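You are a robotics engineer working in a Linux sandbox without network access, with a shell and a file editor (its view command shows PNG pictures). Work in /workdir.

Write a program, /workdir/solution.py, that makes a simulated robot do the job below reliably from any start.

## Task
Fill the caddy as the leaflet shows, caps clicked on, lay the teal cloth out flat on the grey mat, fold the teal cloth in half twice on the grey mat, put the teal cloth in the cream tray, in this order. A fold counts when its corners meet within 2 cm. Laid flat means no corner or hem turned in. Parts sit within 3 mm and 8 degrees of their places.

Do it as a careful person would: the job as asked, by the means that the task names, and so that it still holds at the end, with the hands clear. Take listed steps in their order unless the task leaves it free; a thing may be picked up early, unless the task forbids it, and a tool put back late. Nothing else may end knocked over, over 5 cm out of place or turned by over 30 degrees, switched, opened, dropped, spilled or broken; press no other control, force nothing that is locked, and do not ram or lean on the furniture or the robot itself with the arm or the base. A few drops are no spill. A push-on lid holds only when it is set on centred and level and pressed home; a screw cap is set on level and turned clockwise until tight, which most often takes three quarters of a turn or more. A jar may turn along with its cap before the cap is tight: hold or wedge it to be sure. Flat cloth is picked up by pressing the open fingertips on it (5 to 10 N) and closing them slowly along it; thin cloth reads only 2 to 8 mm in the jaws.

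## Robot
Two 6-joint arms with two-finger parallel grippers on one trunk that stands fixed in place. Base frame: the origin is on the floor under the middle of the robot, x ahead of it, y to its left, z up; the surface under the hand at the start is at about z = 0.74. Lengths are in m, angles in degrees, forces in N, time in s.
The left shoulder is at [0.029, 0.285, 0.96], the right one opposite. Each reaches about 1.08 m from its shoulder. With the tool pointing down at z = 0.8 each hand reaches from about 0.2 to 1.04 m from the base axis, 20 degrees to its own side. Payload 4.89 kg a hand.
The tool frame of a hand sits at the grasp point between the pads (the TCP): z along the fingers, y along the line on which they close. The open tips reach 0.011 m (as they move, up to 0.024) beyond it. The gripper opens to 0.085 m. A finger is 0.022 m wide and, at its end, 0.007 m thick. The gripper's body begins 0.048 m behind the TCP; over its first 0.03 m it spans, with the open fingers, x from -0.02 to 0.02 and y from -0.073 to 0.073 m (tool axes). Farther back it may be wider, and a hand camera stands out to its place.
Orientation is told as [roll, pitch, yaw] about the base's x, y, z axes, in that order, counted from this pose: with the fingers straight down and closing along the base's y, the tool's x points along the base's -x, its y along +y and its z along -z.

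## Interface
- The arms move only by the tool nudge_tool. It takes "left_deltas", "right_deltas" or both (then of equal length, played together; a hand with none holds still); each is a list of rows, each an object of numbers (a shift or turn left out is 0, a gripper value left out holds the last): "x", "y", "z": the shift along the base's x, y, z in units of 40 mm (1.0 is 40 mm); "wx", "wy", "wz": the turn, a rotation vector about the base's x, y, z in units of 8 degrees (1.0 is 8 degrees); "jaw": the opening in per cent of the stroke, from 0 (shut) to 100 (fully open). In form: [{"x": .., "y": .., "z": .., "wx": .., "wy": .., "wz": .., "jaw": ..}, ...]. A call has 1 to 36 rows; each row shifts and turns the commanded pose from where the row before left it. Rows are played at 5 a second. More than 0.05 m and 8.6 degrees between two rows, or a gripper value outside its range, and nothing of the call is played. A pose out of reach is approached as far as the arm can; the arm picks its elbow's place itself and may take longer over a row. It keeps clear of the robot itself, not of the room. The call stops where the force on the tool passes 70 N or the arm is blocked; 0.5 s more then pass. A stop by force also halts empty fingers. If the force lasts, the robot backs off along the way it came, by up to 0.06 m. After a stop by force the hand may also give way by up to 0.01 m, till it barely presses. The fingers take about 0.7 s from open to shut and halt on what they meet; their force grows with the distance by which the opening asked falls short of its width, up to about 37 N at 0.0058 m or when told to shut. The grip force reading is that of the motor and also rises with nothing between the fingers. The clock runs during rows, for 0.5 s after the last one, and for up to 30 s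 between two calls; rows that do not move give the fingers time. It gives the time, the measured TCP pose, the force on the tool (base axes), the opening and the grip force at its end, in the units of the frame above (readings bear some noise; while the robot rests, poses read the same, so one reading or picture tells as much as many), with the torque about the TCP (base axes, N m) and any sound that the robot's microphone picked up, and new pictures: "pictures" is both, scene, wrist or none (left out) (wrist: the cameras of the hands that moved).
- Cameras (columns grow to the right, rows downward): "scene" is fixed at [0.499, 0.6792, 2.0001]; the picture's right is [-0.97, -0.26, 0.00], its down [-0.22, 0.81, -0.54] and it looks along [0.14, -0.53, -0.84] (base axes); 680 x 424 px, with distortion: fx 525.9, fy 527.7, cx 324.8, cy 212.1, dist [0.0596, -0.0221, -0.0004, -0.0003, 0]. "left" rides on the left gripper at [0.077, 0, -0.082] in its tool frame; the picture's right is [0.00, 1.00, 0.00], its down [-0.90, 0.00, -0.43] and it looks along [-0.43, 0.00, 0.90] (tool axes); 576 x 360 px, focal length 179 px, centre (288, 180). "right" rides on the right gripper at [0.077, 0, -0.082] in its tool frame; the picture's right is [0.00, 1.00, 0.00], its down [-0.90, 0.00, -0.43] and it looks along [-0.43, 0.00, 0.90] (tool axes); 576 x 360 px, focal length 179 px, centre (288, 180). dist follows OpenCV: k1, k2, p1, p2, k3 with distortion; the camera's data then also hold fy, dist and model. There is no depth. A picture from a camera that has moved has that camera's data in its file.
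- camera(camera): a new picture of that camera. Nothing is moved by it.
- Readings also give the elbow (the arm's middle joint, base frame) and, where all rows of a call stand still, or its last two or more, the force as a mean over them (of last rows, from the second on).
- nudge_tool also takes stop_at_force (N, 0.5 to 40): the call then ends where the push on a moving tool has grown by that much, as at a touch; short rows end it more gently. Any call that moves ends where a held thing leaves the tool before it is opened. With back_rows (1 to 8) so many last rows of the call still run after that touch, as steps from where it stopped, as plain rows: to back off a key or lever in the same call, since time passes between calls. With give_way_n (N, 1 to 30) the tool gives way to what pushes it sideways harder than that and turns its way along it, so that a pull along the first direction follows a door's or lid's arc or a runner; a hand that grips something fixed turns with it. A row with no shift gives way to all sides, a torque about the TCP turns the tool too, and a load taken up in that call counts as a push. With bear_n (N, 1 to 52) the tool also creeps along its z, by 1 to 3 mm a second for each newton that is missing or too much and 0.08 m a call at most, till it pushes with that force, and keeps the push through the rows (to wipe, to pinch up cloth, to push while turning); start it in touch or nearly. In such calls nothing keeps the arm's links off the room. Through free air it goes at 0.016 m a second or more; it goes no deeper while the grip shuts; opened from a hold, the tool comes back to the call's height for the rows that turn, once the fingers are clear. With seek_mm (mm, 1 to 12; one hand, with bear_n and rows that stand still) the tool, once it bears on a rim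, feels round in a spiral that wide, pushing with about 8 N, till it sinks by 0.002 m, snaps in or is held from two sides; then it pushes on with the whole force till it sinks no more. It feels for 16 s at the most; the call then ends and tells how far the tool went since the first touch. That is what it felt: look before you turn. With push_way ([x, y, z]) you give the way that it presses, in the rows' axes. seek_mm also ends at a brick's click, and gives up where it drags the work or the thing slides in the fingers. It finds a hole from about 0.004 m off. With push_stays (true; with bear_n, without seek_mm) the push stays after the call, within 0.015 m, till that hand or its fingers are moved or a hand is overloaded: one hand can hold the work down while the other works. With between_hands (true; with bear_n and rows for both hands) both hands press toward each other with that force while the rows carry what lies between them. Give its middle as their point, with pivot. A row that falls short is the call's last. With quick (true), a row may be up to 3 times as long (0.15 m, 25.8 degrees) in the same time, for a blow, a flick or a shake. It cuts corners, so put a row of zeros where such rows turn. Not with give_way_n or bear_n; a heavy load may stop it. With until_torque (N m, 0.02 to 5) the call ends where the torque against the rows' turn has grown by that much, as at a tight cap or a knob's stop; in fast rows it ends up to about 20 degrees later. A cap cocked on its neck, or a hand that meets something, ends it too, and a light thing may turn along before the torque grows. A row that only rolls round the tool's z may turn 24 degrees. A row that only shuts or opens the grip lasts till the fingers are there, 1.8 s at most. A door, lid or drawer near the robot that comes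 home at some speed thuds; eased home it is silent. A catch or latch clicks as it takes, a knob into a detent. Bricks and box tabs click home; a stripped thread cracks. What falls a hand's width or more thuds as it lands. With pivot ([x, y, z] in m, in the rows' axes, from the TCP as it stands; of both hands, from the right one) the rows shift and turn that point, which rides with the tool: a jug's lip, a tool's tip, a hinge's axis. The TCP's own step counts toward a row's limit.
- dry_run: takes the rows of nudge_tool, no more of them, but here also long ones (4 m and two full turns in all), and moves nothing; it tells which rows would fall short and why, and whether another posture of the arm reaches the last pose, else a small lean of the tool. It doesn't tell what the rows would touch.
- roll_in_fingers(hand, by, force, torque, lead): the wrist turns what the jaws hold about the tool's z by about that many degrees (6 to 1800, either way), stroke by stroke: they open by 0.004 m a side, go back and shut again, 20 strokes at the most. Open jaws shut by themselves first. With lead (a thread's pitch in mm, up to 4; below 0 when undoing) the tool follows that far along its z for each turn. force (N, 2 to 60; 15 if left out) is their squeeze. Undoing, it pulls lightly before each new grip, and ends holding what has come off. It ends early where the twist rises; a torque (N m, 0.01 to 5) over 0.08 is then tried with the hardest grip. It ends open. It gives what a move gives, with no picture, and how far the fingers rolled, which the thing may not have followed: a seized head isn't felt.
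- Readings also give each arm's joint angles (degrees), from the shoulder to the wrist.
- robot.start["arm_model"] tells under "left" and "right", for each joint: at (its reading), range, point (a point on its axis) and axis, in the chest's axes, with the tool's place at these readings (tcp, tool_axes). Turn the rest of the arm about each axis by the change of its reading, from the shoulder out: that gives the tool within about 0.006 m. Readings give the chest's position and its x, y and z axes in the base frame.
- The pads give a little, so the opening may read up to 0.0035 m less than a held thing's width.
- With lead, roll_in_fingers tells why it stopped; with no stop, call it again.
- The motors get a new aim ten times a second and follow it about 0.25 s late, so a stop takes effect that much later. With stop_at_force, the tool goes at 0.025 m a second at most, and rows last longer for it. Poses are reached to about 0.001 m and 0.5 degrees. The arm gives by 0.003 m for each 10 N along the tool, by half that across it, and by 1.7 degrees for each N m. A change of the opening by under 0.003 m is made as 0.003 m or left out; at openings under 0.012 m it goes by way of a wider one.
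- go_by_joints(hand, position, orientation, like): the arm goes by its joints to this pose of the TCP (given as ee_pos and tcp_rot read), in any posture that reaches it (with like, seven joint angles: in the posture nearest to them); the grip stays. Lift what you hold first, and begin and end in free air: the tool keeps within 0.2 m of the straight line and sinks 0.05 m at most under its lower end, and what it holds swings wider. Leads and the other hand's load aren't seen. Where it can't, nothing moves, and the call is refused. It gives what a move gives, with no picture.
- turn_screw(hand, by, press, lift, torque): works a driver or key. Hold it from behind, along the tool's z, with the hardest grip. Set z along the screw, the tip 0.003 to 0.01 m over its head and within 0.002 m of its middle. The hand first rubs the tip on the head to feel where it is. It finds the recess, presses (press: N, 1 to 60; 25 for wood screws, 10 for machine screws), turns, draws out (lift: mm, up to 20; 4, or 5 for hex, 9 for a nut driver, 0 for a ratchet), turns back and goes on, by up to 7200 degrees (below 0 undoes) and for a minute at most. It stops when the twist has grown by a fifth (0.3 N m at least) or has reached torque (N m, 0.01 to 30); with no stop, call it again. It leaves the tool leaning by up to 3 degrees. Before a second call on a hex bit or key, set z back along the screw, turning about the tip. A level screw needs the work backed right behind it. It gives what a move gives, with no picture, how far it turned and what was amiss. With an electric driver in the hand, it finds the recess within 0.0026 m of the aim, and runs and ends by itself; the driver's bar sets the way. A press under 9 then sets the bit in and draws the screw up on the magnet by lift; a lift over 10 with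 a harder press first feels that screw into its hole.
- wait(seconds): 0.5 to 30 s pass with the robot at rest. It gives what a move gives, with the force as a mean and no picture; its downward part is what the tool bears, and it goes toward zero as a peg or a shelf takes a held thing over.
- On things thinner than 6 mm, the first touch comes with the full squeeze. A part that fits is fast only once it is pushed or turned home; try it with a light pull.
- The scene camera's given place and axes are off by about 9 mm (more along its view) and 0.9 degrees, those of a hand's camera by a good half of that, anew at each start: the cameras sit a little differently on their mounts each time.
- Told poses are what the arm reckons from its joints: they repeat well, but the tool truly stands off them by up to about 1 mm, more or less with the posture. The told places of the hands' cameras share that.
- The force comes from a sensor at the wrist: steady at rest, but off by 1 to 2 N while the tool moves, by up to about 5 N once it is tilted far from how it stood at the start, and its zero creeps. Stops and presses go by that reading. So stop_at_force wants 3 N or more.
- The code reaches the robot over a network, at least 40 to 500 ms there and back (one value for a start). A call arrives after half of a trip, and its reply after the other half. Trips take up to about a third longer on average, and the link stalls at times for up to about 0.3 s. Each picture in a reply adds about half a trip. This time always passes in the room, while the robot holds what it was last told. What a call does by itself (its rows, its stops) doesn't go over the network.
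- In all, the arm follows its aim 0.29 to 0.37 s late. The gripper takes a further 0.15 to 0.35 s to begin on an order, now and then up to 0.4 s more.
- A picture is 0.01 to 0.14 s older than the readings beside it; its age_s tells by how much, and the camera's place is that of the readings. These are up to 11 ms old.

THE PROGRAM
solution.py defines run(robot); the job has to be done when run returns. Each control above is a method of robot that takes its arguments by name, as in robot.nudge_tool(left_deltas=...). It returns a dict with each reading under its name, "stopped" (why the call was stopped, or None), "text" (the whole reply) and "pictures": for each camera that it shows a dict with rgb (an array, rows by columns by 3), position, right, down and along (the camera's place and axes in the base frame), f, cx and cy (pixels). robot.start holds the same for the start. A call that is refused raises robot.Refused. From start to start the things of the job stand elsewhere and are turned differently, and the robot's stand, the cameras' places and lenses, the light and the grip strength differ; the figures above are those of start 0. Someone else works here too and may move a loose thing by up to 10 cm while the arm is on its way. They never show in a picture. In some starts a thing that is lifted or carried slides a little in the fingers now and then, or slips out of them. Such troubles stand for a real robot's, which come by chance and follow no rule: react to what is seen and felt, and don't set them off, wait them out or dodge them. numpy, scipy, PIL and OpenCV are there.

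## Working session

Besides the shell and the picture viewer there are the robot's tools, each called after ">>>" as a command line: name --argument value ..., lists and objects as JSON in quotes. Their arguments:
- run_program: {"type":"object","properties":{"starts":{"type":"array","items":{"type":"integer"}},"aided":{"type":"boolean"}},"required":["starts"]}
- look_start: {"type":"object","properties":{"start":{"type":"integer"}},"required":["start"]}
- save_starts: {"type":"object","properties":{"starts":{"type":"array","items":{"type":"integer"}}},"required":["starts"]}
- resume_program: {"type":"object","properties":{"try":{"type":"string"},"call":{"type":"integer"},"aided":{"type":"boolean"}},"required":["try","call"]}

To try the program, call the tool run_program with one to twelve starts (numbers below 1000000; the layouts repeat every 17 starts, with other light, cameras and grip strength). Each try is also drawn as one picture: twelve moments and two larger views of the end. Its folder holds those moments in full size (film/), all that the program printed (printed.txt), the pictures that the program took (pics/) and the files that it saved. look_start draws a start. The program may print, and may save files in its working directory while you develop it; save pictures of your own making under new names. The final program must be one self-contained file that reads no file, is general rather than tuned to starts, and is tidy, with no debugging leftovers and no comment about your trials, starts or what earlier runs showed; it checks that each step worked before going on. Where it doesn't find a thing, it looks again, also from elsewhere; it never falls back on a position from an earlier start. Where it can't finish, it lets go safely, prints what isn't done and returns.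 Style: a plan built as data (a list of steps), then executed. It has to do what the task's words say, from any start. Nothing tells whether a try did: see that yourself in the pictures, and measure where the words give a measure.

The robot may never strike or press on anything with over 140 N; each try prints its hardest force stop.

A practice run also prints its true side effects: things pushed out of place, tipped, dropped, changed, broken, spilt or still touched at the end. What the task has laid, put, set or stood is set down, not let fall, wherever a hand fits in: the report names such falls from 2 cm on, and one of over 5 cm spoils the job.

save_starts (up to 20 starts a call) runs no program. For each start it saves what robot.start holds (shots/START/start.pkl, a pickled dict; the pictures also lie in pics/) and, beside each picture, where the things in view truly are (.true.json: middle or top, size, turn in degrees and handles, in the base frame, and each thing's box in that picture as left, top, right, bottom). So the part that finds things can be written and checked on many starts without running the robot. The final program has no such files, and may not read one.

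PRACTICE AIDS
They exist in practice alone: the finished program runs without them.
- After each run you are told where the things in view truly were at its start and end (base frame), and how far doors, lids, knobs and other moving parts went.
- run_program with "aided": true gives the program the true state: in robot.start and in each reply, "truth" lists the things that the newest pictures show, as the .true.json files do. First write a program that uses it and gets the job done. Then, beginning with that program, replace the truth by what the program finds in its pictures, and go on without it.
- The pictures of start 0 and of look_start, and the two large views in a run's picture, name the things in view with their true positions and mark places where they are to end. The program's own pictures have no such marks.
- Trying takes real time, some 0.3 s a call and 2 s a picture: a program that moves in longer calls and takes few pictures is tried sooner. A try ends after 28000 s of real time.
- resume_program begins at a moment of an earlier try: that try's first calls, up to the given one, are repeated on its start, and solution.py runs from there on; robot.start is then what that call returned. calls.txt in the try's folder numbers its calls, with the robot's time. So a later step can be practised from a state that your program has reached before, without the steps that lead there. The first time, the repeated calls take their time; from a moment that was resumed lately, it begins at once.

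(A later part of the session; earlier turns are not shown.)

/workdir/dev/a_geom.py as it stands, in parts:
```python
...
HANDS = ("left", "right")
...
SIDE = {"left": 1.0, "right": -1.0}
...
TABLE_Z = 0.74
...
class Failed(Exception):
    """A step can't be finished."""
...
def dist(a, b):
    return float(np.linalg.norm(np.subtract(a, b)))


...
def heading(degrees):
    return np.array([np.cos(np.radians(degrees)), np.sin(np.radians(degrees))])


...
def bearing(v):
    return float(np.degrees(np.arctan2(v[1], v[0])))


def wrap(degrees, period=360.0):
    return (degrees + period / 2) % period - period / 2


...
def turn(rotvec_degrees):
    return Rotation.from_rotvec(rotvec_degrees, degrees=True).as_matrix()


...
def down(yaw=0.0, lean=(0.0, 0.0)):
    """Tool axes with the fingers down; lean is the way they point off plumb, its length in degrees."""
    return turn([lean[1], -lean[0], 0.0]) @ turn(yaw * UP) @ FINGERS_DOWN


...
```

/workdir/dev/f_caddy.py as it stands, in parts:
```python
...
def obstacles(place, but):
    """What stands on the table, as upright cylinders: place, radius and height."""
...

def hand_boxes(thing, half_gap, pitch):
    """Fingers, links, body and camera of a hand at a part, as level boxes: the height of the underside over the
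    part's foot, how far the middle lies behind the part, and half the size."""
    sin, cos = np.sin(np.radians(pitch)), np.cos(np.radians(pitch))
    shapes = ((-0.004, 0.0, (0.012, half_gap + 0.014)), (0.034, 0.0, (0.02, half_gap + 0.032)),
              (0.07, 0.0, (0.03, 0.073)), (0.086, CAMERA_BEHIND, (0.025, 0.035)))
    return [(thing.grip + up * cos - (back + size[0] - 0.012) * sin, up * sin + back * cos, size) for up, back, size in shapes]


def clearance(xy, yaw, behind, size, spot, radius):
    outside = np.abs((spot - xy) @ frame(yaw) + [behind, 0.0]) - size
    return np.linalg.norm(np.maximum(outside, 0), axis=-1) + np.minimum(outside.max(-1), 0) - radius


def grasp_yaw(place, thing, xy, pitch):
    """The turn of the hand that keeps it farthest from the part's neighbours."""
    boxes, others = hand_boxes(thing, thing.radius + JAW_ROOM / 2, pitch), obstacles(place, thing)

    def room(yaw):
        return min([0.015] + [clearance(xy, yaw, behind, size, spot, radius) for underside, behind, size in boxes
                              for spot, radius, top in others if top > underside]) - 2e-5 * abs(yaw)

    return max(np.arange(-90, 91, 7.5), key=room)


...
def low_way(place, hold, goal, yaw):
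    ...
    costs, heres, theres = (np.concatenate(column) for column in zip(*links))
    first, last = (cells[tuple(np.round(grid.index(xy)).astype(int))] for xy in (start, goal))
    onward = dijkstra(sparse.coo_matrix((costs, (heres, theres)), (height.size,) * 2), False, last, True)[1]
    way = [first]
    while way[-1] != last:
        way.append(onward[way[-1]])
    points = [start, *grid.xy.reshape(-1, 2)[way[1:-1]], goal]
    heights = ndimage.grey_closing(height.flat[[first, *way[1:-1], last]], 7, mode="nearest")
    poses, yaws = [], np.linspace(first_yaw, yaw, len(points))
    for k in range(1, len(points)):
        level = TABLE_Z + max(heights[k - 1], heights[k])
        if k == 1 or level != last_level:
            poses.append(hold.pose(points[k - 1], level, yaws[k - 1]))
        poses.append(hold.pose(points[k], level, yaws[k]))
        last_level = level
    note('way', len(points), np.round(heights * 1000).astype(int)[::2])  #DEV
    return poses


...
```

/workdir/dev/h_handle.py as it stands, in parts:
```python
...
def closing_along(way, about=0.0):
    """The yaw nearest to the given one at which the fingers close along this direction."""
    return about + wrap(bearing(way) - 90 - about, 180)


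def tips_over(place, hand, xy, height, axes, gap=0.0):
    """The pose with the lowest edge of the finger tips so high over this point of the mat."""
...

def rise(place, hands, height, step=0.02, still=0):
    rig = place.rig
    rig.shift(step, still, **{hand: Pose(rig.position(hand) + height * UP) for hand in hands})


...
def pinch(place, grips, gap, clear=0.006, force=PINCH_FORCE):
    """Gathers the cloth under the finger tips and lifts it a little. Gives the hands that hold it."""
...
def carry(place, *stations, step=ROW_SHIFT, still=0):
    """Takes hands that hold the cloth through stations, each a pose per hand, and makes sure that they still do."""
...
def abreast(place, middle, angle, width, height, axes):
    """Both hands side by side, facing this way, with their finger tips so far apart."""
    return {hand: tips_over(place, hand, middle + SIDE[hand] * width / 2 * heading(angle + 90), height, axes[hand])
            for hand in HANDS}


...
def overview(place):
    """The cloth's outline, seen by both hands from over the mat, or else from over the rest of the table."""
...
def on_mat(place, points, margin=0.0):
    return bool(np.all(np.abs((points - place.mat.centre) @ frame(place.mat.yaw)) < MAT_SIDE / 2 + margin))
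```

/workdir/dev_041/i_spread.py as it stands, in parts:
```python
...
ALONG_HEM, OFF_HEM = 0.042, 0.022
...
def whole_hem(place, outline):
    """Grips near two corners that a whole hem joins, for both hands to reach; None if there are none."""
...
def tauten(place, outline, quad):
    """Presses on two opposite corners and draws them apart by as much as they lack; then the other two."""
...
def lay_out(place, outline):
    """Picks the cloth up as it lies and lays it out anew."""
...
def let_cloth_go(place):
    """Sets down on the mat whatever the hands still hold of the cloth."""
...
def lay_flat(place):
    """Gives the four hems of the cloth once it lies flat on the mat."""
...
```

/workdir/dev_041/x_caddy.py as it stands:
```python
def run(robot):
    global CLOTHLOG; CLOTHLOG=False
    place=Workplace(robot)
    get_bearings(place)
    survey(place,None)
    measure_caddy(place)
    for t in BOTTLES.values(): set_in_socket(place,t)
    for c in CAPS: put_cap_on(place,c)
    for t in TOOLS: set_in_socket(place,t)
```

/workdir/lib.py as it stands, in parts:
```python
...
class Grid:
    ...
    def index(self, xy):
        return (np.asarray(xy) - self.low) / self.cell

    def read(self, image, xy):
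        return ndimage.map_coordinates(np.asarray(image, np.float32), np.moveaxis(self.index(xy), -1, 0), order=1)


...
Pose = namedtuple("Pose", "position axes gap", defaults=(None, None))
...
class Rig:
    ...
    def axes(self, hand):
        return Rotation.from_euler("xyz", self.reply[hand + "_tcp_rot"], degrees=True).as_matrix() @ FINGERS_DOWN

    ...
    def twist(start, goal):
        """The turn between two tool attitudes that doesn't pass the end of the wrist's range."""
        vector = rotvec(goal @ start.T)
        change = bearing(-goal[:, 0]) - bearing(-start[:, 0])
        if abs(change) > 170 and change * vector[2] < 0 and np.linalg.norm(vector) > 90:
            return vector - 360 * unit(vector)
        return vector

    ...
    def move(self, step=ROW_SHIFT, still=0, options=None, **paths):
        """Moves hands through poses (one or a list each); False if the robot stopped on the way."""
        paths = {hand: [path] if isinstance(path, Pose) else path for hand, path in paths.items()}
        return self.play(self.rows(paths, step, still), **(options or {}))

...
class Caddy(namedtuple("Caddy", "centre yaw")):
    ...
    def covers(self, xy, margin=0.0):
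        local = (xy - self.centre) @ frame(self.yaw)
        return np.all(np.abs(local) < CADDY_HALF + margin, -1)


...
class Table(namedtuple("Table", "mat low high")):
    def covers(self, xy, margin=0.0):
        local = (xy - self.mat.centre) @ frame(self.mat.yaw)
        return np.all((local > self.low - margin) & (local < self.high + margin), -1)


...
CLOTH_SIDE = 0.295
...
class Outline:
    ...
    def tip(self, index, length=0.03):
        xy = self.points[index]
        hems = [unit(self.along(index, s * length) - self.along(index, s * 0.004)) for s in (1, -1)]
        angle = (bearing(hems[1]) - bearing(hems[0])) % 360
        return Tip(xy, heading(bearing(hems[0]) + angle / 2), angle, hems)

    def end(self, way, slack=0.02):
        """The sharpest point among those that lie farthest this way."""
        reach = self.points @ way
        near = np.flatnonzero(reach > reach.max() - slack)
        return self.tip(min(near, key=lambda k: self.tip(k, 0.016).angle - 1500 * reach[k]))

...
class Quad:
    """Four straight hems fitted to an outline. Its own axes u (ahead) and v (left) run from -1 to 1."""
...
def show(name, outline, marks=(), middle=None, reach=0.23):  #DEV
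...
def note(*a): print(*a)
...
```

```bash
cd /workdir && cat dev/i_spread.py
```

```text
# ---------------------------------------------------------------- spreading the cloth

LANE = -0.09
FLAT_AHEAD = -0.02
ALONG_HEM, OFF_HEM = 0.042, 0.022
DIAGONAL = CLOTH_SIDE * 2 ** 0.5


def take_tip(place, hand, tip, along, yaw=0.0, clear=0.008):
    """Pinches the cloth a little way in from a point of its outline: at a corner, on the hem that runs most this way."""
    hem, other_hem = sorted(tip.hems, key=lambda h: -h @ along)
    for more, force in ((0.0, 8), (0.008, 10), (0.014, 12)):
        if 70 < tip.angle < 125:
            xy, way = tip.xy + (ALONG_HEM + more / 2) * hem + OFF_HEM * other_hem, hem
        else:
            xy, way = tip.xy + (0.045 + more / 2) * tip.inward, tip.inward
        if pinch(place, {hand: (xy, down(closing_along(way, yaw - 20 * SIDE[hand])))}, 0.048 + more, clear, force):
            return
    raise Lost("the cloth can't be pinched up")


def put_down(place, hand):
    rig = place.rig
    rig.shift(0.025, **{hand: tips_over(place, hand, tips_of(rig, hand), 0.012, down(rig.yaw(hand)))})
    release(place, hand)


def shake(place, hands, way):
    """Shakes what hangs from the hands, so that it falls open."""
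    rows = [dict(zip("xyz", (share * np.asarray(way) / ROW_SHIFT).tolist())) for share in (0.5, -1, 1, -1, 1, -1, 0.5)]
    place.rig.play({hand: rows + [{}] * 8 for hand in hands}, quick=True)


def trail(place, hand):
    """Lets the cloth hang from the hand and drags it down along the mat: its lowest corner comes to lie last."""
    rig, side, other = place.rig, SIDE[hand], OTHER[hand]
    axes = down(rig.yaw(hand))

    def over(left, height):
        return {hand: tips_over(place, hand, place.spot(LANE, 0.03 + left * side), height, axes)}

    place.fly(**{other: aside(place, other)})
    here = tips_of(rig, hand)
    carry(place, {hand: tips_over(place, hand, here, max(here[2], 0.2), axes)}, over(-0.1, 0.42), still=2)
    hang(place, 'before')  #DEV
    shake(place, [hand], [0, 0, -0.1]); hang(place, 'z')  #DEV
    shake(place, [hand], [0, 0.1, 0])
    hang(place, 'y')  #DEV
    carry(place, over(-0.14, 0.37), over(0.17, 0.08), over(0.22, 0.07), step=0.03)
    return look_at_cloth(place, other, place.spot(LANE, -0.06 * side), 0.91)


def take_diagonal(place, hand):
    """From one hold anywhere, goes from corner to corner till the hands hold two opposite ones. Gives their distance."""
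    rig = place.rig
    for count in range(8):
        outline, other = trail(place, hand), OTHER[hand]
        tip = outline.end(-SIDE[hand] * heading(place.mat.yaw + 90))
        length = dist(at(tip.xy, 0), tips_of(rig, hand))
        note('trail', round(length, 3), round(tip.angle), held(place))  #DEV
        show('trail', outline, [tip.xy], place.spot(LANE, 0.03))  #DEV
        if length < 0.275:
            put_down(place, hand)
            place.fly(**{hand: aside(place, hand)})
        take_tip(place, other, tip, (-1) ** count * heading(place.mat.yaw))
        if length >= 0.275:
            width = stretch(place, {each: down(rig.yaw(each)) for each in HANDS}, 0.25, DIAGONAL - 0.045)
            if width > 0.28:
                return width
            release(place, hand, gap=0.06)
        hand = other
    raise Lost("the cloth doesn't hang out to its length")


def stretch(place, axes, height, most):
    """Lifts the cloth with both hands and draws them apart till it is taut. Gives the width at which it just is."""
    rig, middle = place.rig, place.spot(-0.03, 0.0)
    left, right = (tips_of(rig, hand)[:2] for hand in HANDS)
    width = max(0.17, min(dist(left, right), most) - 0.03)
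    level = {hand: down(rig.yaw(hand)) for hand in HANDS}
    carry(place, abreast(place, (left + right) / 2, bearing(left - right) - 90, width, 0.14, level),
          abreast(place, middle, place.mat.yaw, width, height, axes), step=0.03, still=2)

    def pull():
        return (rig.force("right") - rig.force("left"))[:2] @ heading(place.mat.yaw + 90) / 2

    slack = pull()
    while width < most:
        width += 0.012
        carry(place, abreast(place, middle, place.mat.yaw, width, height, axes), still=3)
        if pull() - slack > 0.9:
            break
    note('stretch', round(width, 3), round(pull() - slack, 1), round(slack, 1), held(place))  #DEV
    return width - 0.008 - 0.004 * (pull() - slack)


def drag_down(place, axes, width, way):
    """Lays what hangs from both hands by drawing it toward the robot as they sink; way lists (ahead, height)."""
    carry(place, *(abreast(place, place.spot(ahead, 0.0), place.mat.yaw, width, height, axes) for ahead, height in way),
          step=0.025)


def take_neighbours(place, width):
    """From two opposite corners, lays a triangle and moves the right hand to its point."""
    rig = place.rig
    axes = {hand: down(rig.yaw(hand)) for hand in HANDS}
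    shake(place, HANDS, [0.06, 0, 0])
    drag_down(place, axes, width, ((0.09, 0.24), (0.09, 0.21), (-0.1, 0.05), (-0.15, 0.014)))
    release(place, "right")
    outline = look_at_cloth(place, "right", place.spot(-0.03, -0.03))
    tip = outline.end(heading(place.mat.yaw))
    show('triangle', outline, [tip.xy], place.spot(-.02, 0))  #DEV
    take_tip(place, "right", tip, -heading(place.mat.yaw + 90), yaw=65)


def whole_hem(place, outline):
    """Grips near two corners that a whole hem joins, for both hands to reach; None if there are none."""
    corners, found = [tip for tip in outline.corners() if 65 < tip.angle < 115], []
    for left in corners:
        for right in corners:
            way, length = unit(left.xy - right.xy), dist(left.xy, right.xy)
            askew = abs(wrap(bearing(way) - place.mat.yaw - 90))
            if not (CLOTH_SIDE - 0.03 < length < CLOTH_SIDE + 0.015 and askew < 100):
                continue
            grips, bent = {}, np.abs(outline.depth(np.linspace(left.xy, right.xy, 30))).max()
            for hand, tip in zip(HANDS, (left, right)):
                hem, other_hem = sorted(tip.hems, key=lambda h: -SIDE[hand] * h @ way)
                grips[hand] = (tip.xy + ALONG_HEM * hem + OFF_HEM * other_hem,
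                               down(closing_along(hem, np.clip(bearing(way) - 90 - 90 * SIDE[hand], -70, 70))))
                pose = tips_over(place, hand, grips[hand][0], 0.0, grips[hand][1])
                if pose.axes[2, 2] > -0.85 or abs(pose.axes[2, 1]) > 0.05 or not place.table.covers(tip.xy, -0.005):
                    bent = np.inf
            if bent < 0.025:
                flaws = abs(left.angle - 90) + abs(right.angle - 90) + 1000 * (bent + abs(length - CLOTH_SIDE))
                flap_ahead = (outline.centre - left.xy) @ across(way) > 0
                found.append((flaws + askew / 9 + 15 * flap_ahead, grips))
    return min(found, key=lambda f: f[0])[1] if found else None


def pinch_both(place, grips, gap):
    for more in (0.0, 0.008, 0.016):
        holding = pinch(place, grips, gap + more, force=PINCH_FORCE + 250 * more)
        grips = {hand: grip for hand, grip in grips.items() if hand not in holding}
        if not grips:
            return
    raise Lost("the cloth can't be pinched up")


def far_hem_grips(place, outline):
    """Places inside the hem that lies farthest ahead, to draw the cloth by, and the length of that hem."""
    left, right = (outline.end(heading(place.mat.yaw + 45 * SIDE[hand]), 0.008).xy for hand in HANDS)
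    way, length = unit(left - right), dist(left, right)
    middle = outline.edge((left + right) / 2 + 0.05 * across(way), -across(way)) + 0.04 * across(way)
    middle = max((middle, (left + right) / 2 + 0.04 * across(way)), key=lambda xy: xy @ across(way))
    half = max(length / 2 - 0.05, 0.088)
    return {hand: (middle + SIDE[hand] * half * way, down(closing_along(way))) for hand in HANDS}, length


def draw_onto_mat(place, grips, hem_length):
    """With both hands pressing on the cloth, slides it square onto the mat and draws its far hem straight."""
    rig = place.rig
    slack = CLOTH_SIDE - hem_length
    width = dist(grips["left"][0], grips["right"][0]) + (slack if 0 < slack < 0.04 else 0.0)
    goal = {hand: tips_over(place, hand, place.spot(FLAT_AHEAD + CLOTH_SIDE / 2 - 0.04, SIDE[hand] * width / 2), 0.0,
                            down(place.mat.yaw), rig.gap(hand)) for hand in HANDS}
    for _ in range(3):
        if rig.move(0.01, 1, dict(bear_n=9, push_way=DOWNWARD), **goal) or not rig.felt_leave():
            break
    rise(place, HANDS, 0.04)


def lay_over_edge(place):
    """Lays the cloth down with its held hem just beyond the table's edge, where that falls straight by its own weight,
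    and slides it back onto the mat. False if too little of it lay on the table: the left hand then still holds it."""
    rig, edge = place.rig, place.table.low[0]
    askew = wrap(bearing(tips_of(rig, "left") - tips_of(rig, "right")) - place.mat.yaw - 90)
    axes = {hand: down(rig.yaw(hand) - askew) for hand in HANDS}
    width = stretch(place, axes, 0.31, CLOTH_SIDE - 0.03)
    hang(place, 'two')  #DEV
    shake(place, HANDS, [0.07, 0, 0])
    hang(place, 'twox')  #DEV
    drag_down(place, axes, width, ((edge + 0.29, 0.3), (edge + 0.29, 0.26), (edge + 0.07, 0.045), (edge - 0.03, 0.012)))
    rig.set_gap(right=0.04)
    rise(place, ["right"], 0.06)
    outline = look_at_cloth(place, "right", place.spot(edge + 0.09, -0.05), 0.95)
    grips, hem_length = far_hem_grips(place, outline)
    depth = min((xy - place.spot(edge, 0.0)) @ heading(place.mat.yaw) for xy, _ in grips.values())
    note('edge', round(depth, 3), round(hem_length, 3))  #DEV
    show('edge', outline, [g[0] for g in grips.values()], place.spot(-.06, 0))  #DEV
    if depth < 0.1 or hem_length < 0.17 or outline.depth([xy for xy, _ in grips.values()]).min() < 0.005:
        carry(place, {"left": tips_over(place, "left", tips_of(rig, "left"), 0.06, axes["left"])})
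        return False
    press_on(place, {"right": grips["right"]}, 0.07, 6, push_stays=True)
    rig.set_gap(left=0.04)
    rise(place, ["left"], 0.06)
    press_on(place, {"left": grips["left"]}, 0.07, 6)
    draw_onto_mat(place, grips, hem_length)
    return True


def tauten(place, outline, quad):
    """Presses on two opposite corners and draws them apart by as much as they lack; then the other two."""
    rig = place.rig
    for ahead in (1, -1):
        ends = {hand: quad.point(ahead * SIDE[hand], SIDE[hand]) for hand in HANDS}
        way, slack = unit(ends["left"] - ends["right"]), DIAGONAL - dist(*ends.values())
        grips = {hand: (xy - SIDE[hand] * 0.06 * way, down(closing_along(across(way)))) for hand, xy in ends.items()}
        press_on(place, grips, 0.05, 8)
        out = at(way * np.clip(slack / 2 + 0.003, 0.003, 0.02), 0.0)
        rig.move(0.003, 2, dict(bear_n=8, push_way=DOWNWARD),
                 **{hand: Pose(rig.position(hand) + SIDE[hand] * out) for hand in HANDS})
        note('taut', round(slack, 3), [rig.force(h) for h in HANDS])  #DEV
        rise(place, HANDS, 0.04)


def lay_out(place, outline):
    """Picks the cloth up as it lies and lays it out anew."""
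    grips = whole_hem(place, outline) if outline.area > 0.6 * CLOTH_SIDE ** 2 else None
    if grips:
        show('hem', outline, [g[0] for g in grips.values()], place.spot(-.02, 0)); note('hem', [bearing(g[1][:, 1]) - 90 for g in grips.values()])  #DEV
        pinch_both(place, grips, 0.048)
    else:
        hand = "left" if (outline.centre - place.mat.centre) @ heading(place.mat.yaw + 90) > -0.03 else "right"
        place.fly(**{OTHER[hand]: aside(place, OTHER[hand])})
        if outline.area < 0.5 * CLOTH_SIDE ** 2:
            outline = look_at_cloth(place, hand, outline.centre)
        tip = outline.end(heading(place.mat.yaw + 30 * SIDE[hand]))
        show('heap', outline, [tip.xy])  #DEV
        take_tip(place, hand, tip, -heading(place.mat.yaw), clear=0.012)
        take_neighbours(place, take_diagonal(place, hand))
    for _ in range(3):
        if lay_over_edge(place):
            return
        take_neighbours(place, take_diagonal(place, "left"))
    raise Lost("the cloth doesn't hang open")


def let_cloth_go(place):
    """Sets down on the mat whatever the hands still hold of the cloth."""
    rig = place.rig
    holding = [hand for hand in HANDS if EMPTY_GAP < rig.gap(hand) < 0.012]
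    for hand in HANDS:
        if hand not in holding:
            place.fly(**{hand: aside(place, hand)})
    if holding:
        for height in (0.2, 0.02):
            rig.shift(0.03, **{hand: tips_over(place, hand, place.spot(-0.03, 0.18 * SIDE[hand] * (len(holding) - 1) / 2),
                                               height, down(rig.yaw(hand))) for hand in holding})
        release(place, *holding)


def stroke_out(place, quad, u, v):
    """Holds the opposite corner down and strokes a turned-up corner outward."""
    rig, hand = place.rig, "left" if v > 0 else "right"
    corner, opposite = quad.point(u, v), quad.point(-u, -v)
    way = unit(corner - opposite)
    place.fly(**{hand: place.hover(hand, corner, 0.88)})
    press_on(place, {OTHER[hand]: (opposite + 0.09 * way, down(closing_along(across(way))))}, 0.05, 16, push_stays=True)
    axes = rig.leaning(hand, [at(corner + 0.025 * way, z) for z in (0.77, 0.82)], down(closing_along(way)), True)
    start = 0.035 + 2 * quad.lacks[Quad.SIGNS.index((u, v))]
    press_on(place, {hand: (corner - start * way, axes)}, 0.024, 2)
    rig.go(hand, Pose(rig.position(hand) + at((start + 0.02) * way, 0)), step=0.004, bear_n=2, push_way=DOWNWARD)
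    rise(place, [hand], 0.06)
    rise(place, [OTHER[hand]], 0.06)


def lay_flat(place):
    """Gives the four hems of the cloth once it lies flat on the mat."""
    tautened = stroked = laid = 0
    for _ in range(24):
        outline = overview(place)
        quad = Quad(outline, place.mat.yaw)
        note('quad', quad.sides, round(quad.ragged, 4), quad.lacks, round(quad.skew, 1), round(quad.yaw), quad.centre - place.mat.centre)  #DEV
        show('laid', outline, quad.corners, place.spot(-.02, 0))  #DEV
        short, lenience = CLOTH_SIDE - quad.sides.min(), 0.002 * min(laid, 3)
        square = short < 0.012 + lenience and quad.ragged < 0.008 + lenience and on_mat(place, outline.points, 0.003)
        if tautened and square and quad.lacks.max() < 0.01 + lenience:
            return quad
        try:
            if short < 0.035 and quad.ragged < 0.02 and tautened < 1 + (not square) and on_mat(place, outline.points, 0.02):
                note('TAUTEN')  #DEV
                tauten(place, outline, quad)
                tautened += 1
            elif square and stroked < 3 and quad.lacks.max() < 0.045:
                note('STROKE', Quad.SIGNS[np.argmax(quad.lacks)])  #DEV
                stroke_out(place, quad, *Quad.SIGNS[np.argmax(quad.lacks)])
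                stroked += 1
            else:
                tautened, stroked, laid = 0, 0, laid + 1
                lay_out(place, outline)
        except Lost as trouble:
            note('LOST', trouble)  #DEV
            let_cloth_go(place)
    raise Failed("the cloth doesn't come to lie flat")
```

```bash
cd /workdir && cat dev/j_fold.py dev/k_tray.py dev/x_util.py dev/devlog.py dev/x_caddy.py dev/x_s2.py
```

```text
# ---------------------------------------------------------------- folding the cloth

SPLAY = 25
TURN = 60
STRIP_AHEAD = -0.018
BARED = 0.0065
SPRING_BACK = np.array([0.0025, 0.001])
INSIDE = 0.001  #DEV


def facing(angle, splay=0.0, tilt=0.0):
    """Tool axes for two hands that hold a fold between them: cameras outward, fingers closing across the fold."""
    return {hand: turn(at(heading(angle + 90), 0) * -tilt) @ down(angle - 90 * SIDE[hand],
                                                                  -SIDE[hand] * splay * heading(angle + 90))
            for hand in HANDS}


def fold_along(place, spots, gap, splay, angle, end, drag):
    """Lifts the cloth by the line between two spots, so that it hangs doubled, and lays it down facing this way
    with that line at the given end. The half that was nearer to the robot comes to lie underneath."""
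    middle, width = sum(spots.values()) / 2, dist(*spots.values())
    first, way = bearing(spots["left"] - spots["right"]) - 90, heading(angle)
    place.fly(LOW_TRAVEL_Z, **abreast(place, middle, first, 0.26, 0.11, facing(first, splay)))
    pinch_both(place, {hand: (spots[hand], axes) for hand, axes in facing(first, splay).items()}, gap)
    handpics(place, 'pin')  #DEV
    start = end + (0.14 + drag) * way
    carry(place, abreast(place, middle, first, width, 0.165, facing(first, splay)),
          *(abreast(place, middle + share * (start - middle), first + share * (angle - first), width, 0.16,
                    facing(first + share * (angle - first), splay)) for share in (0.5, 1.0)), step=0.02, still=1)
    place.rig.look('scene'); errors(angle)  #DEV
    low = 0.008 + splay / 6000
    way_down = ((0.14 + drag, 0.14, 0), (0.125, 0.105, 0), (0.035, 0.03, 20 - splay / 2), (0.02, low, 30 - splay / 2),
                (0.0, low, 30 - splay / 2))
    stations = [abreast(place, end + ahead * way, angle, width, height, facing(angle, splay, tilt))
                for ahead, height, tilt in way_down]
    sweep(place, stations[:3], step=0.015)
    sweep(place, stations[3:], step=0.008, still=1)
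    release(place, *HANDS, gap=0.026)


def bared_widths(views, outline, first, last, out):
    """How wide the lower layer shows along the edge that lies this way from a line inside the outline.

    The upper layer's hem is traced as a smooth line by the shade that it casts here and there."""
    steps = np.arange(0.0, 0.025, 0.0005)
    edges = np.array([outline.edge(xy, out) for xy in np.linspace(first, last, int(dist(first, last) / 0.002))])
    edges = ndimage.gaussian_filter1d(edges, 1.5, axis=0, mode="nearest")
    contrast, weights = 0.0, 1e-9
    for view in views:
        inner, outer = (view.project(lifted(edges[:, None] - (steps[:, None] + s) * out, CLOTH_Z)) for s in (0.001, -0.001))
        weight = view.sees(inner) / np.linalg.norm(lifted(edges, CLOTH_Z) - view.origin, axis=1)[:, None] ** 4
        contrast = contrast + weight * np.log((view.sample(inner)[..., 1] + 1) / (view.sample(outer)[..., 1] + 1))
        weights = weights + weight
    contrast = ndimage.uniform_filter1d(contrast / weights, 3, axis=0)
    score = np.clip(contrast - np.where(steps < 0.0035, 0.06, 0.035), 0, 0.2) - 0.3 * steps + 0.008 * (steps == 0)
    bend = 0.03 * ((steps[:, None] - steps) / 0.0005) ** 2
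    totals = [score[0]]
    for row in score[1:]:
        totals.append(row + (totals[-1] - bend).max(1))
    line = [np.argmax(totals[-1])]
    for total in totals[-2::-1]:
        line.append(np.argmax(total - bend[line[-1]]))
    return steps[line[::-1]]


class Strip:
    """The cloth folded once, its open edge ahead, and how far its lower layer shows there and at the two ends."""

    def __init__(self, place, centre, angle):
        rig, out = place.rig, heading(angle)
        poses = abreast(place, centre + 0.05 * out, angle, 0.23, 0.085, facing(angle))
        place.fly(0.84, 2, **{hand: pose._replace(gap=STROKE) for hand, pose in poses.items()})
        views = [rig.look(hand) for hand in HANDS]
        outline = see_cloth(views, around(centre))
        if outline is None or outline.depth(centre)[0] < 0.03:
            raise Lost("the cloth isn't where it was laid")
        self.quad = quad = Quad(outline, angle)
        if abs(quad.length - CLOTH_SIDE / 2) > 0.02 or abs(quad.width - CLOTH_SIDE) > 0.03:
            raise Lost("the first fold is askew")
        out, left = heading(quad.yaw), heading(quad.yaw + 90)

        stretches = np.array_split(bared_widths(views, outline, quad.point(0.3, 0.9), quad.point(0.3, -0.9), out), 5)
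        self.bared, self.bared_middle = dict(left=stretches[0].mean(), right=stretches[-1].mean()), stretches[2].mean()
        self.ends = {hand: bared_widths(views, outline, quad.point(0.8, 0.6 * SIDE[hand]), quad.point(0.0, 0.6 * SIDE[hand]),
                                        SIDE[hand] * left)[:8].mean() for hand in HANDS}
        reach = np.mean([(outline.edge(quad.point(0, v), out) - quad.point(1, 0)) @ out for v in np.linspace(-0.15, 0.15, 7)])
        self.hem = quad.point(1, 0) + reach * out
        note('strip', quad.sides, round(quad.yaw, 1), 'bared', np.array([self.bared['left'], self.bared_middle, self.bared['right']]) * 1000, 'ends', np.array([*self.ends.values()]) * 1000)  #DEV
        show('bare', outline, [self.hem], place.spot(-.02, 0), 0.2); errors(quad.yaw)  #DEV

    def slides(self):
        """How each hand is to slide the upper layer, ahead and left, for the corners to meet."""
        ahead = {hand: (width if width > 0.0015 else -0.002) - 0.004 for hand, width in self.bared.items()}
        left = (self.ends["left"] - self.ends["right"]) / (1 + (min(self.ends.values()) > 0.002))
        return {hand: np.array([ahead[hand], left]) for hand in HANDS}


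def slide_layer(place, angle, spots, slides):
    """Presses on the upper layer and slides it, ahead and left, by a little more than it springs back."""
    rig = place.rig
    press_on(place, {hand: (xy, facing(angle)[hand]) for hand, xy in spots.items()}, 0.06, 7)
    rig.move(0.003, 2, dict(bear_n=7, push_way=DOWNWARD),
             **{hand: Pose(rig.position(hand) + at(frame(angle) @ (slide + np.clip(slide, -SPRING_BACK, SPRING_BACK)), 0))
                for hand, slide in slides.items()})
    rise(place, spots, 0.03)


def fold_turn(place):
    """How the first fold is turned, so that the hand that is nearer to the mat has the farther way."""
    return place.mat.yaw + (TURN if place.mat.centre[1] < 0.03 else -TURN)


def opener(place):
    """The hand on whose side the open edge lies after the first fold."""
    return "left" if fold_turn(place) > place.mat.yaw else "right"


def fold_once(place):
    flat = Quad(overview(place), place.mat.yaw)
    spots = {hand: flat.point(0.03, SIDE[hand] * (1 - 0.04 / flat.width)) for hand in HANDS}
    angle = fold_turn(place)
    fold_along(place, spots, 0.04, 0, angle, place.spot(STRIP_AHEAD, 0.0) - 0.075 * heading(angle), 0.05)


def line_up_layers(place):
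    """Slides the upper layer square on the lower one. A seam of that stays bare, since a pinch takes only the layers
    that the finger tips lie on."""
    strip, squared = Strip(place, place.spot(STRIP_AHEAD, 0.0), fold_turn(place)), 0
    for _ in range(7):
        slides, quad = strip.slides(), strip.quad
        if squared < 3 and np.abs([*slides.values()]).max() > 0.004:
            note('slides', slides)  #DEV
            spots = {hand: quad.point(0.2, 0) + SIDE[hand] * 0.112 * heading(quad.yaw + 90) for hand in HANDS}
            slide_layer(place, quad.yaw, spots, slides)
            squared += 1
        elif not BARED - 0.0015 < strip.bared_middle < BARED + 0.003:
            hand, squared = OTHER[opener(place)], 3
            place.fly(LOW_TRAVEL_Z, **{opener(place): aside(place, opener(place))})
            slide_layer(place, quad.yaw, {hand: quad.point(0.2, 0)}, {hand: np.array([strip.bared_middle - BARED, 0.0])})
            place.fly(LOW_TRAVEL_Z, **{hand: abreast(place, quad.centre, quad.yaw, 0.26, 0.1, facing(quad.yaw))[hand]})
        else:
            return strip
        strip = Strip(place, quad.centre, quad.yaw)
    raise Lost("the layers don't slide on each other")


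def fold_again(place):
    strip = line_up_layers(place)
    out = heading(strip.quad.yaw)
    spots = {opener(place): strip.hem - (INSIDE + 0.011 * np.cos(np.radians(SPLAY))) * out,
             OTHER[opener(place)]: strip.quad.point(-1, 0) + 0.018 * out}
    fold_along(place, {hand: spots[hand] for hand in HANDS}, 0.046, SPLAY, place.mat.yaw, place.spot(-0.11, 0.0), 0.06)
    outline = overview(place)
    quad = Quad(outline, place.mat.yaw)
    note('quad', quad.sides, round(quad.ragged, 4), quad.lacks, round(quad.skew, 1), round(quad.yaw), quad.centre - place.mat.centre)  #DEV
    show('fold2', outline, quad.corners, place.spot(-.02, 0), 0.12); errors(place.mat.yaw)  #DEV
    if np.abs(quad.sides - CLOTH_SIDE / 2).max() > 0.025:
        raise Lost("the second fold is askew")


# ---------------------------------------------------------------- putting the cloth in the tray

TRAY_SIDE, TRAY_INSIDE, TRAY_RIM_Z = 0.21, 0.2, TABLE_Z + 0.022
BEARER = "left"


def see_tray(views, grid):
    centre, yaw, contrast = square_search(grid, overhead(views, grid, "cream", (TABLE_Z + TRAY_RIM_Z) / 2), TRAY_SIDE, 0.015)
    see_tray.contrast = contrast  #DEV
    return Square(centre, yaw) if contrast > 0.45 else None


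def find_tray(place):
    views = []
    for ahead, left, z in ((0.06, 0.3, 0.98), (0.02, 0.45, 1.0), (-0.1, 0.36, 1.05), (0.0, 0.1, 1.05)):
        views.append(place.look_from(BEARER, place.hover(BEARER, place.spot(ahead, left), z, gap=0.0)))
        tray = see_tray(views, place.grid(0.003))
        if tray and len(views) > 1:
            return tray
    raise Failed("the cream tray is not to be seen")


def towing(start, facing_out, stops):
    """Points along a smooth way through the stops, and how a cloth that is drawn along it by its edge faces at each."""
    line = np.vstack([start] + [np.linspace(a, b, int(dist(a, b) / 0.002) + 2)[1:] for a, b in zip([start] + stops, stops)])
    line = ndimage.gaussian_filter1d(line, 10, axis=0, mode="nearest")
    tail, angles = start - TOW_LENGTH * heading(facing_out), [facing_out]
    for xy in line:
        angles.append(angles[-1] + wrap(bearing(xy - tail) - angles[-1]))
        tail = xy - TOW_LENGTH * heading(angles[-1])
    return list(zip(line, angles[1:]))[::-5][::-1]


TOW_LENGTH = 0.09


def put_in_tray(place):
    rig = place.rig
    tray = find_tray(place)
    note('tray', tray, see_tray.contrast, SPY.truth.get('cream tray'))  #DEV
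    outline = overview(place)
    quad = Quad(outline, place.mat.yaw)
    out = -heading(quad.yaw)
    place.fly(**{OTHER[BEARER]: aside(place, OTHER[BEARER])})

    def inside(left):
        return tray.centre + frame(tray.yaw) @ [-0.005, left]

    axes = rig.leaning(BEARER, [at(inside(left) - [0.012, 0], MAT_Z + 0.08) for left in (-0.2, 0.05)], down(tray.yaw), True)

    def held(angle):
        return turn(at(heading(angle + 90), 0) * 2) @ turn((angle - 90 - tray.yaw) * UP) @ axes

    if not scoop(place, {BEARER: (outline.edge(quad.centre, out), out)}, {BEARER: held(quad.yaw + 180)}, 0.036):
        raise Lost("the folded cloth can't be taken")
    handpics(place, 'pin'); errors(quad.yaw)  #DEV
    here = tips_of(rig, BEARER)[:2]
    way = towing(here, quad.yaw + 180, [place.spot(-0.12, 0.06), place.spot(-0.06, 0.13), place.spot(0.04, 0.13), inside(-0.2), inside(0.055)])
    for k in range(0, len(way), 10):
        path = []
        for xy, angle in way[k:k + 10]:
            left = (xy - tray.centre) @ heading(tray.yaw + 90)
            path.append(tips_over(place, BEARER, xy, np.interp(left, [-0.2, -0.14, -0.06, 0.05], [0.035, 0.06, 0.05, 0.014]), held(angle)))
        rig.go(BEARER, *path, still=1)
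    release(place, BEARER, gap=0.04)
    outline = look_at_cloth(place, BEARER, tray.centre - [0.08, 0], 0.95)
    show('tray', outline); errors(tray.yaw - 90); scenepic(place, 'end', xy=tray.centre)  #DEV


def truth(): return np.array(SPY.truth['teal cloth']['own_corners'])
def held(place):
    if 'teal cloth' not in SPY.truth: return None
    c=truth()-MAT_Z*UP; out={}
    for h in HANDS:
        if place.rig.gap(h)<.01:
            d=np.linalg.norm(c-tips_of(place.rig,h),axis=1); out[h[0]]=(int(d.argmin()),int(d.min()*1000))
    return out
def handpics(place,name):
    ims=[np.clip(place.rig.look(h).raw[90:290,188:388,::-1],0,255).astype(np.uint8) for h in HANDS]
    keep(name,np.vstack([cv2.resize(i,(400,400))[100:300] for i in ims]))
def scenepic(place,name,z=.8,xy=None):
    v=place.rig.look('scene'); u,w=v.project(at(place.spot(0,0) if xy is None else xy,z)).astype(int)
    keep(name,cv2.resize(np.clip(v.raw[max(w-100,0):w+100,max(u-100,0):u+100,::-1],0,255).astype(np.uint8),(400,400),interpolation=cv2.INTER_CUBIC))
def crop(place,h,name,label=''):
    im=cv2.resize(np.clip(place.rig.look(h).raw[100:280,198:378,::-1],0,255).astype(np.uint8),(400,400),interpolation=cv2.INTER_CUBIC)
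    cv2.putText(im,label,(2,394),0,.7,(255,255,0),2); keep(name,im)
def status(place,name):
    o=overview(place); show(name,o,[],place.spot(-.02,0)); return o
def plough(place,h,edge,out,gap,lean0,lean1,fixed,force=8,outside=.004,about=0,tilt=0):
    """outer finger's pad starts `outside` beyond the edge; fixed=1: inner finger stays, 0: symmetric"""
    rig=place.rig; yaw=closing_along(out,about)
    def pose(g,lean):
        ax=turn(at(out,0)*tilt)@down(yaw,-lean*out); s=np.sign(ax[:2,1]@out)
        pad=edge+(outside-(gap-g)*(1+fixed)/2)*out
        tip=at(pad,MAT_Z)+.007*np.sin(np.radians(lean))*UP+.011*abs(ax[2,0])*UP
        return Pose(tip-s*ax[:,1]*g/2-tip_reach(g)*ax[:,2],ax,g)
    p=pose(gap,lean0)
    place.fly(LOW_TRAVEL_Z,**{h:p._replace(position=p.position+.035*UP)})
    rig.shift(.015,1,**{h:p._replace(position=p.position+.006*UP)})
    rig.play({h:[{}]*5},bear_n=force,push_way=DOWNWARD)
    dz=rig.position(h)[2]-p.position[2]; note('press',round(dz*1000,1),rig.force(h),rig.reply[h+'_moment'])
    path=[pose(g,l) for g,l in zip(np.linspace(gap,0,11)[1:],np.linspace(lean0,lean1,11)[1:])]
    path=[q._replace(position=at(q.position,rig.position(h)[2]+q.position[2]-p.position[2])) for q in path]
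    rig.go(h,*path,still=2,bear_n=force,push_way=DOWNWARD)
    rig.shift(.008,2,**{h:Pose(rig.position(h)+.016*UP,gap=0.0)})
    return rig.gap(h)
def errors(angle):
    c=truth(); loc=(c[:,:2]-c[:,:2].mean(0))@frame(angle)
    note('ERR',[(int(round(1000*a)),int(round(1000*b)),round(1000*(z-MAT_Z),1)) for (a,b),z in zip(loc,c[:,2])])
def hang(place,name):
    place.rig.look('scene'); c=truth()-MAT_Z*UP; hs=[h for h in HANDS if place.rig.gap(h)<.012]
    note('hang',name,np.round(1000*(tips_of(place.rig,hs[0])[2]-c[:,2])).astype(int) if hs else None,[int(1000*dist(c[i],c[j])) for i,j in ((0,1),(1,2),(2,3),(3,0),(0,2),(1,3))])
class TimeUp(Exception): pass
def limit(place,seconds):
    fly=place.fly
    def capped(*a,**k):
        if place.rig.reply['time']>seconds: raise TimeUp()
        return fly(*a,**k)
    place.fly=capped

def true_thing(thing):
    n={'putty pot':'cleaning putty pot'}.get(thing.name,thing.name.replace(' cap',' bottle cap'))
    return SPY.truth.get(n)
def off(thing,xy):
    t=true_thing(thing)
    return None if t is None or xy is None else np.round((np.array(xy[:2])-t['centre'][:2])*1000,1)
def true_of(thing):
    t=true_thing(thing); return t and (t['centre'],t['tilt'],t['foot_top_z'][0])
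def inhand(rig,thing):
    t=true_thing(thing); return t and (np.round(rig.axes(WORKER).T@(np.array(t['centre'])-rig.position(WORKER))*1000,1),t['tilt'])

import pickle as _pickle, time as _time, traceback as _tb, builtins as _bi, sys as _sys
class _Spy:
    def __init__(s, robot):
        s._r=robot; s.start=robot.start; s.Refused=robot.Refused; s.n=0; s.f=open('log.pkl','wb'); s.t=open('log.txt','w'); s.truth={}
        s._put(('start',{},robot.start))
    def _put(s,e):
        name,k,r=e; r=dict(r)
        for t in r.get('truth',[]): s.truth[t['name']+('_top' if 'top' in t else '')]=t
        if r.get('pictures'):
            r['pictures']={c:{**{a:b for a,b in p.items() if a!='rgb'},'png':cv2.imencode('.png',np.asarray(p['rgb']))[1]} for c,p in r['pictures'].items()}
        _pickle.dump((name,k,r),s.f); s.f.flush()
    def note(s,*a):
        with np.printoptions(precision=4,suppress=True): _bi.print('#',s.n,*a,file=s.t,flush=True)
    def __getattr__(s,name):
        fn=getattr(s._r,name)
        def call(**k):
            r=fn(**k); s.n+=1; s._put((name,k,r))
            who=_sys._getframe(1); names=[]
            while who and len(names)<7: names.append(who.f_code.co_name); who=who.f_back
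            names=[n for n in names if n not in('play','move','go','look','run','_run','<module>','<listcomp>','<genexpr>')][:2]
            line=f"{s.n} {r.get('time','')} {name[:5]} {'<'.join(names)} {k.get('camera','')}"
            for h in('left','right'):
                if h+'_deltas' in k or (name=='wait'): line+=f" {h[0].upper()} {r[h+'_ee_pos']} {r[h+'_tcp_rot']} F{r.get(h+'_mean force',r[h+'_contact_force'])} g{r[h+'_finger_gap']} {r[h+'_grasp_force']}"
            known=('time','left_','right_','chest','left joints','right joints','taken')
            line+=' '+' | '.join(l.replace('the force on the tool changed by as much as was asked; the commanded pose now lies on the row','TOUCH@').split('@')[0][:150] for l in r['text'].split('\n') if not l.startswith(known+('stops so far','hardest')))
            c=[t for t in r.get('truth',[]) if t['name']=='teal cloth']
            if c and CLOTHLOG: line+=f"\n      cloth {c[0]['own_corners']} {c[0]['lies_open']} {c[0]['top_z']}"
            _bi.print(line,file=s.t,flush=True)
            return r
        return call
CLOTHLOG=True
SPY=None
def note(*a):
    if SPY: SPY.note(*a)
    else: _bi.print(*a)
def keep(name,img):
    if SPY: cv2.imwrite(f'{SPY.n:04d}_{name}.png',img)
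_run=run
def run(robot):
    global SPY
    SPY=_Spy(robot); t=_time.time()
    try: _run(SPY)
    except Exception: note(_tb.format_exc()); _bi.print('CRASH',_tb.format_exc()[-400:])
    _bi.print('real',round(_time.time()-t))
def resume(robot, folder):
    import os
    L=[]
    with open('/workdir/runs/'+folder+'/log.pkl','rb') as f:
        while len(L)<60:
            try: e=_pickle.load(f)
            except Exception: break
            for p in (e[2].get('pictures') or {}).values():
                if 'png' in p: p['rgb']=cv2.imdecode(p.pop('png'),1)
            L.append(e)
    class Fake:
        start=L[0][2]; n=0
        def __getattr__(s,name):
            def call(**k):
                s.n+=1; return L[s.n][2]
            return call
    place=Workplace(Fake()); get_bearings(place)
    place.rig.robot=robot; place.rig.reply=robot.wait(seconds=0.5)
    return place
def cloth_truth(place,name='scene'):
    place.rig.look(name); t=SPY.truth['teal cloth']; return np.array(t['own_corners'])
def run(robot):
    global CLOTHLOG; CLOTHLOG=False
    place=Workplace(robot)
    get_bearings(place); limit(place,700)
    measure_caddy(place)
    for f,t in [(set_in_socket,t) for t in BOTTLES.values()]+[(put_cap_on,c) for c in CAPS]+[(set_in_socket,t) for t in TOOLS]:
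        try: f(place,t)
        except Failed as e: note('FAILED',e); print(e); break
    note('DONE',place.rig.reply['time'])
def run(robot):
    global CLOTHLOG
    CLOTHLOG=False
    place=Workplace(robot); rig=place.rig
    get_bearings(place); limit(place,800)
    try:
        for step in (lay_flat,fold_once,fold_again,put_in_tray):
            step(place); note('DONE',step.__name__,rig.reply['time'])
    except (TimeUp,Lost) as e: note('END',repr(e))
```

```bash
cd /workdir && cp -r dev dev_042 && python3 - <<'EOF'
import re
p='dev/i_spread.py'; s=open(p).read()
# drop shake and stroke_out
s=re.sub(r'def shake\(place.*?\n\n\n','',s,flags=re.S,count=1)
s=re.sub(r'def stroke_out\(place.*?\n\n\n','',s,flags=re.S,count=1)
s=''.join(l for l in s.splitlines(True) if not re.match(r'\s+(shake|hang)\(',l))
s=s.replace('''        if pinch(place, {hand: (xy, down(closing_along(way, yaw - 20 * SIDE[hand])))}, 0.048 + more, clear, force):
            return
''','''        usual = closing_along(way, yaw - 20 * SIDE[hand])
        turned = next((y for y in (usual, wrap(usual + 180), 0.0) if clear_of_caddy(place, xy, y)), -90.0)
        if pinch(place, {hand: (xy, down(turned))}, 0.048 + more, clear, force):
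            return
''')
s=s.replace('''    width = max(0.17, min(dist(left, right), most) - 0.03)
    level = {hand: down(rig.yaw(hand)) for hand in HANDS}
    carry(place, abreast(place, (left + right) / 2, bearing(left - right) - 90, width, 0.14, level),
          abreast(place, middle, place.mat.yaw, width, height, axes), step=0.03, still=2)
''','''    width = max(0.17, min(dist(left, right), most) - 0.03)
    askew, stations = wrap(bearing(left - right) - 90 - place.mat.yaw), []
    for share in np.linspace(0, 1, 2 + int(abs(askew) / 25)):
        angle = (1 - share) * askew
        tools = {hand: turn(share * rig.twist(down(rig.yaw(hand)), axes[hand])) @ down(rig.yaw(hand)) for hand in HANDS}
        stations.append(abreast(place, (1 - share) * (left + right) / 2 + share * middle, place.mat.yaw + angle,
                                np.interp(abs(angle), [30, 60], [width, max(width, dist(left, right))]),
                                np.interp(share, [0, 1], [0.14 - 0.06 * (abs(askew) > 45), height]), tools))
    carry(place, *stations, step=0.03, still=1)
    rig.move(still=1, left=Pose())
''')
s=s.replace('''def whole_hem(place, outline):
    """Grips near two corners that a whole hem joins, for both hands to reach; None if there are none."""''','''def whole_hems(place, outline):
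    """Pairs of grips near two corners that a whole hem joins, for both hands to reach; the best first."""''')
s=s.replace('''                grips[hand] = (tip.xy + ALONG_HEM * hem + OFF_HEM * other_hem,
                               down(closing_along(hem, np.clip(bearing(way) - 90 - 90 * SIDE[hand], -70, 70))))
                pose = tips_over(place, hand, grips[hand][0], 0.0, grips[hand][1])
                if pose.axes[2, 2] > -0.85 or abs(pose.axes[2, 1]) > 0.05 or not place.table.covers(tip.xy, -0.005):
                    bent = np.inf
''','''                xy = tip.xy + ALONG_HEM * hem + OFF_HEM * other_hem
                yaw = closing_along(hem, np.clip(bearing(way) - 90 - 90 * SIDE[hand], -70, 70))
                grips[hand], tool = (xy, down(yaw)), tips_over(place, hand, xy, 0.0, down(yaw)).axes
                if not (tool[2, 2] < -0.85 and abs(tool[2, 1]) < 0.05 and place.table.covers(tip.xy, -0.005)
                        and clear_of_caddy(place, xy, yaw)):
                    bent = np.inf
''')
s=s.replace("    return min(found, key=lambda f: f[0])[1] if found else None\n","    return [grips for _, grips in sorted(found, key=lambda f: f[0])]\n")
s=s.replace('''def lay_out(place, outline):
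    """Picks the cloth up as it lies and lays it out anew."""
    grips = whole_hem(place, outline) if outline.area > 0.6 * CLOTH_SIDE ** 2 else None
    if grips:
''','''def lay_out(place, outline, setbacks):
    """Picks the cloth up as it lies and lays it out anew; after each setback in a row, by another hold."""
    hems = whole_hems(place, outline) if outline.area > 0.6 * CLOTH_SIDE ** 2 else []
    if setbacks < len(hems):
        grips = hems[setbacks]
''')
s=s.replace("tip = outline.end(heading(place.mat.yaw + 30 * SIDE[hand]))","tip = outline.end(heading(place.mat.yaw + (30 + 70 * ((setbacks - len(hems)) % 3)) * SIDE[hand]))")
i=s.index('def lay_flat')
s=s[:i]+'''def lay_flat(place):
    """Lays the cloth out, and again from a better hold, till all its four hems show straight and at full length."""
    tautened, laid, setbacks = False, 0, 0
    for _ in range(24):
        outline = overview(place)
        quad = Quad(outline, place.mat.yaw)
        note('quad', quad.sides, round(quad.ragged, 4), quad.lacks, round(quad.skew, 1), round(quad.yaw), quad.centre - place.mat.centre)  #DEV
        show('laid', outline, quad.corners, place.spot(-.02, 0))  #DEV
        short, lenience = CLOTH_SIDE - quad.sides.min(), 0.001 * np.clip(laid - 1, 0, 4)
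        if (tautened and max(short, quad.ragged + 0.001, quad.lacks.max() - 0.001) < 0.009 + lenience
                and on_mat(place, outline.points, 0.003)):
            return
        try:
            if not tautened and outline.area > 0.97 * CLOTH_SIDE ** 2 and short < 0.016 and on_mat(place, outline.points, 0.02):
                note('TAUTEN')  #DEV
                tautened = True
                tauten(place, quad)
            else:
                tautened = False
                lay_out(place, outline, setbacks)
                laid, setbacks = laid + 1, 0
        except Lost as trouble:
            note('LOST', trouble)  #DEV
            setbacks += 1
            let_cloth_go(place)
    raise Failed("the cloth doesn't come to lie flat")


'''
s=s.replace("def tauten(place, outline, quad):","def tauten(place, quad):")
open(p,'w').write(s)

p='dev/h_handle.py'; s=open(p).read()
s=s.replace('''def rise(place''','''def clear_of_caddy(place, xy, yaw):
    """Whether a hand that is turned so can pinch there without touching what stands in the caddy."""
    return all(clearance(xy, yaw, behind, size, spot, radius) > 0.006 for underside, behind, size in hand_boxes(0.0, 0.03, 0)
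               for spot, radius, top in obstacles(place, None) if top > underside)


def rise(place''')
open(p,'w').write(s)
p='dev/f_caddy.py'; s=open(p).read()
s=s.replace('''def hand_boxes(thing, half_gap, pitch):
    """Fingers, links, body and camera of a hand at a part, as level boxes: the height of the underside over the
    part's foot, how far the middle lies behind the part, and half the size."""''','''def hand_boxes(grip, half_gap, pitch):
    """Fingers, links, body and camera of a hand with its tips at this height, as level boxes: the height of the
    underside, how far the middle lies behind the tips, and half the size."""''')
s=s.replace("(thing.grip + up * cos -","(grip + up * cos -")
s=s.replace("hand_boxes(thing, thing.radius","hand_boxes(thing.grip, thing.radius")
s=s.replace('''    poses, yaws = [], np.linspace(first_yaw, yaw, len(points))
    for k in range(1, len(points)):
        level = TABLE_Z + max(heights[k - 1], heights[k])
        if k == 1 or level != last_level:
            poses.append(hold.pose(points[k - 1], level, yaws[k - 1]))
        poses.append(hold.pose(points[k], level, yaws[k]))
        last_level = level
''','''    levels, yaws, poses = TABLE_Z + np.maximum(heights[:-1], heights[1:]), np.linspace(first_yaw, yaw, len(points)), []
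    for k, level in enumerate(levels):
        if k == 0 or level != levels[k - 1]:
            poses.append(hold.pose(points[k], level, yaws[k]))
        poses.append(hold.pose(points[k + 1], level, yaws[k + 1]))
''')
open(p,'w').write(s)
EOF
grep -n "lies_open" -r runs/041_start0/log.txt | head -3; grep -h "TRUE laid" runs/03[6-9]*/log.txt runs/04[01]*/log.txt | awk '{print $6}' | sort | uniq -c | sort -k2 | head -20; grep -h "gaps" runs/037*/log.txt | head -30 | cut -c1-120
```

```text
      1 0.16
      2 0.18
      1 0.19
      3 0.2
      4 0.21
      2 0.22
      3 0.23
      7 0.24
      3 0.26
      2 0.28
      1 0.29
      2 0.31
      1 0.33
      1 0.41
      1 0.42
      1 0.53
      1 0.67
      1 0.72
      1 0.74
      1 0.78
# 26 gaps {'left': (0.0025, 42.6)}
# 44 gaps {'right': (0.0019, 42.5)}
# 71 gaps {'left': (0.0053, 30.2)}
# 88 gaps {'left': (0.0043, 5.3)}
# 105 gaps {'left': (0.0043, 42.2)}
# 124 gaps {'left': (0.0037, 43.2)}
# 140 gaps {'left': (0.0015, 42.3)}
# 157 gaps {'left': (0.004, 42.5)}
# 173 gaps {'left': (0.0047, 43.2)}
# 190 gaps {'left': (0.0043, 10.6)}
# 206 gaps {'left': (0.0025, 42.7)}
# 223 gaps {'right': (0.0025, 42.7)}
# 239 gaps {'left': (0.0053, 5.1)}
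# 255 gaps {'left': (0.0031, 42.9)}
# 273 gaps {'left': (0.0043, 6.8)}
# 290 gaps {'left': (0.0025, 42.7)}
# 306 gaps {'left': (0.0047, 27.3)}
# 322 gaps {'left': (0.0031, 42.5)}
# 338 gaps {'left': (0.0043, 8.5)}
# 354 gaps {'left': (0.0053, 8.0)}
# 370 gaps {'left': (0.0043, 42.3)}
# 387 gaps {'left': (0.0025, 42.9)}
# 26 gaps {'left': (0.0032, 29.8)}
# 48 gaps {'right': (0.0036, 30.2)}
# 70 gaps {'left': (0.01, 25.3)}
# 89 gaps {'right': (0.0, 24.6)}
# 94 gaps {'right': (0.002, 5.7)}
# 120 gaps {'left': (0.0023, 30.2)}
# 141 gaps {'right': (0.0029, 5.0)}
# 194 gaps {'left': (0.0029, 5.6), 'right': (0.0029, 4.5)}
```

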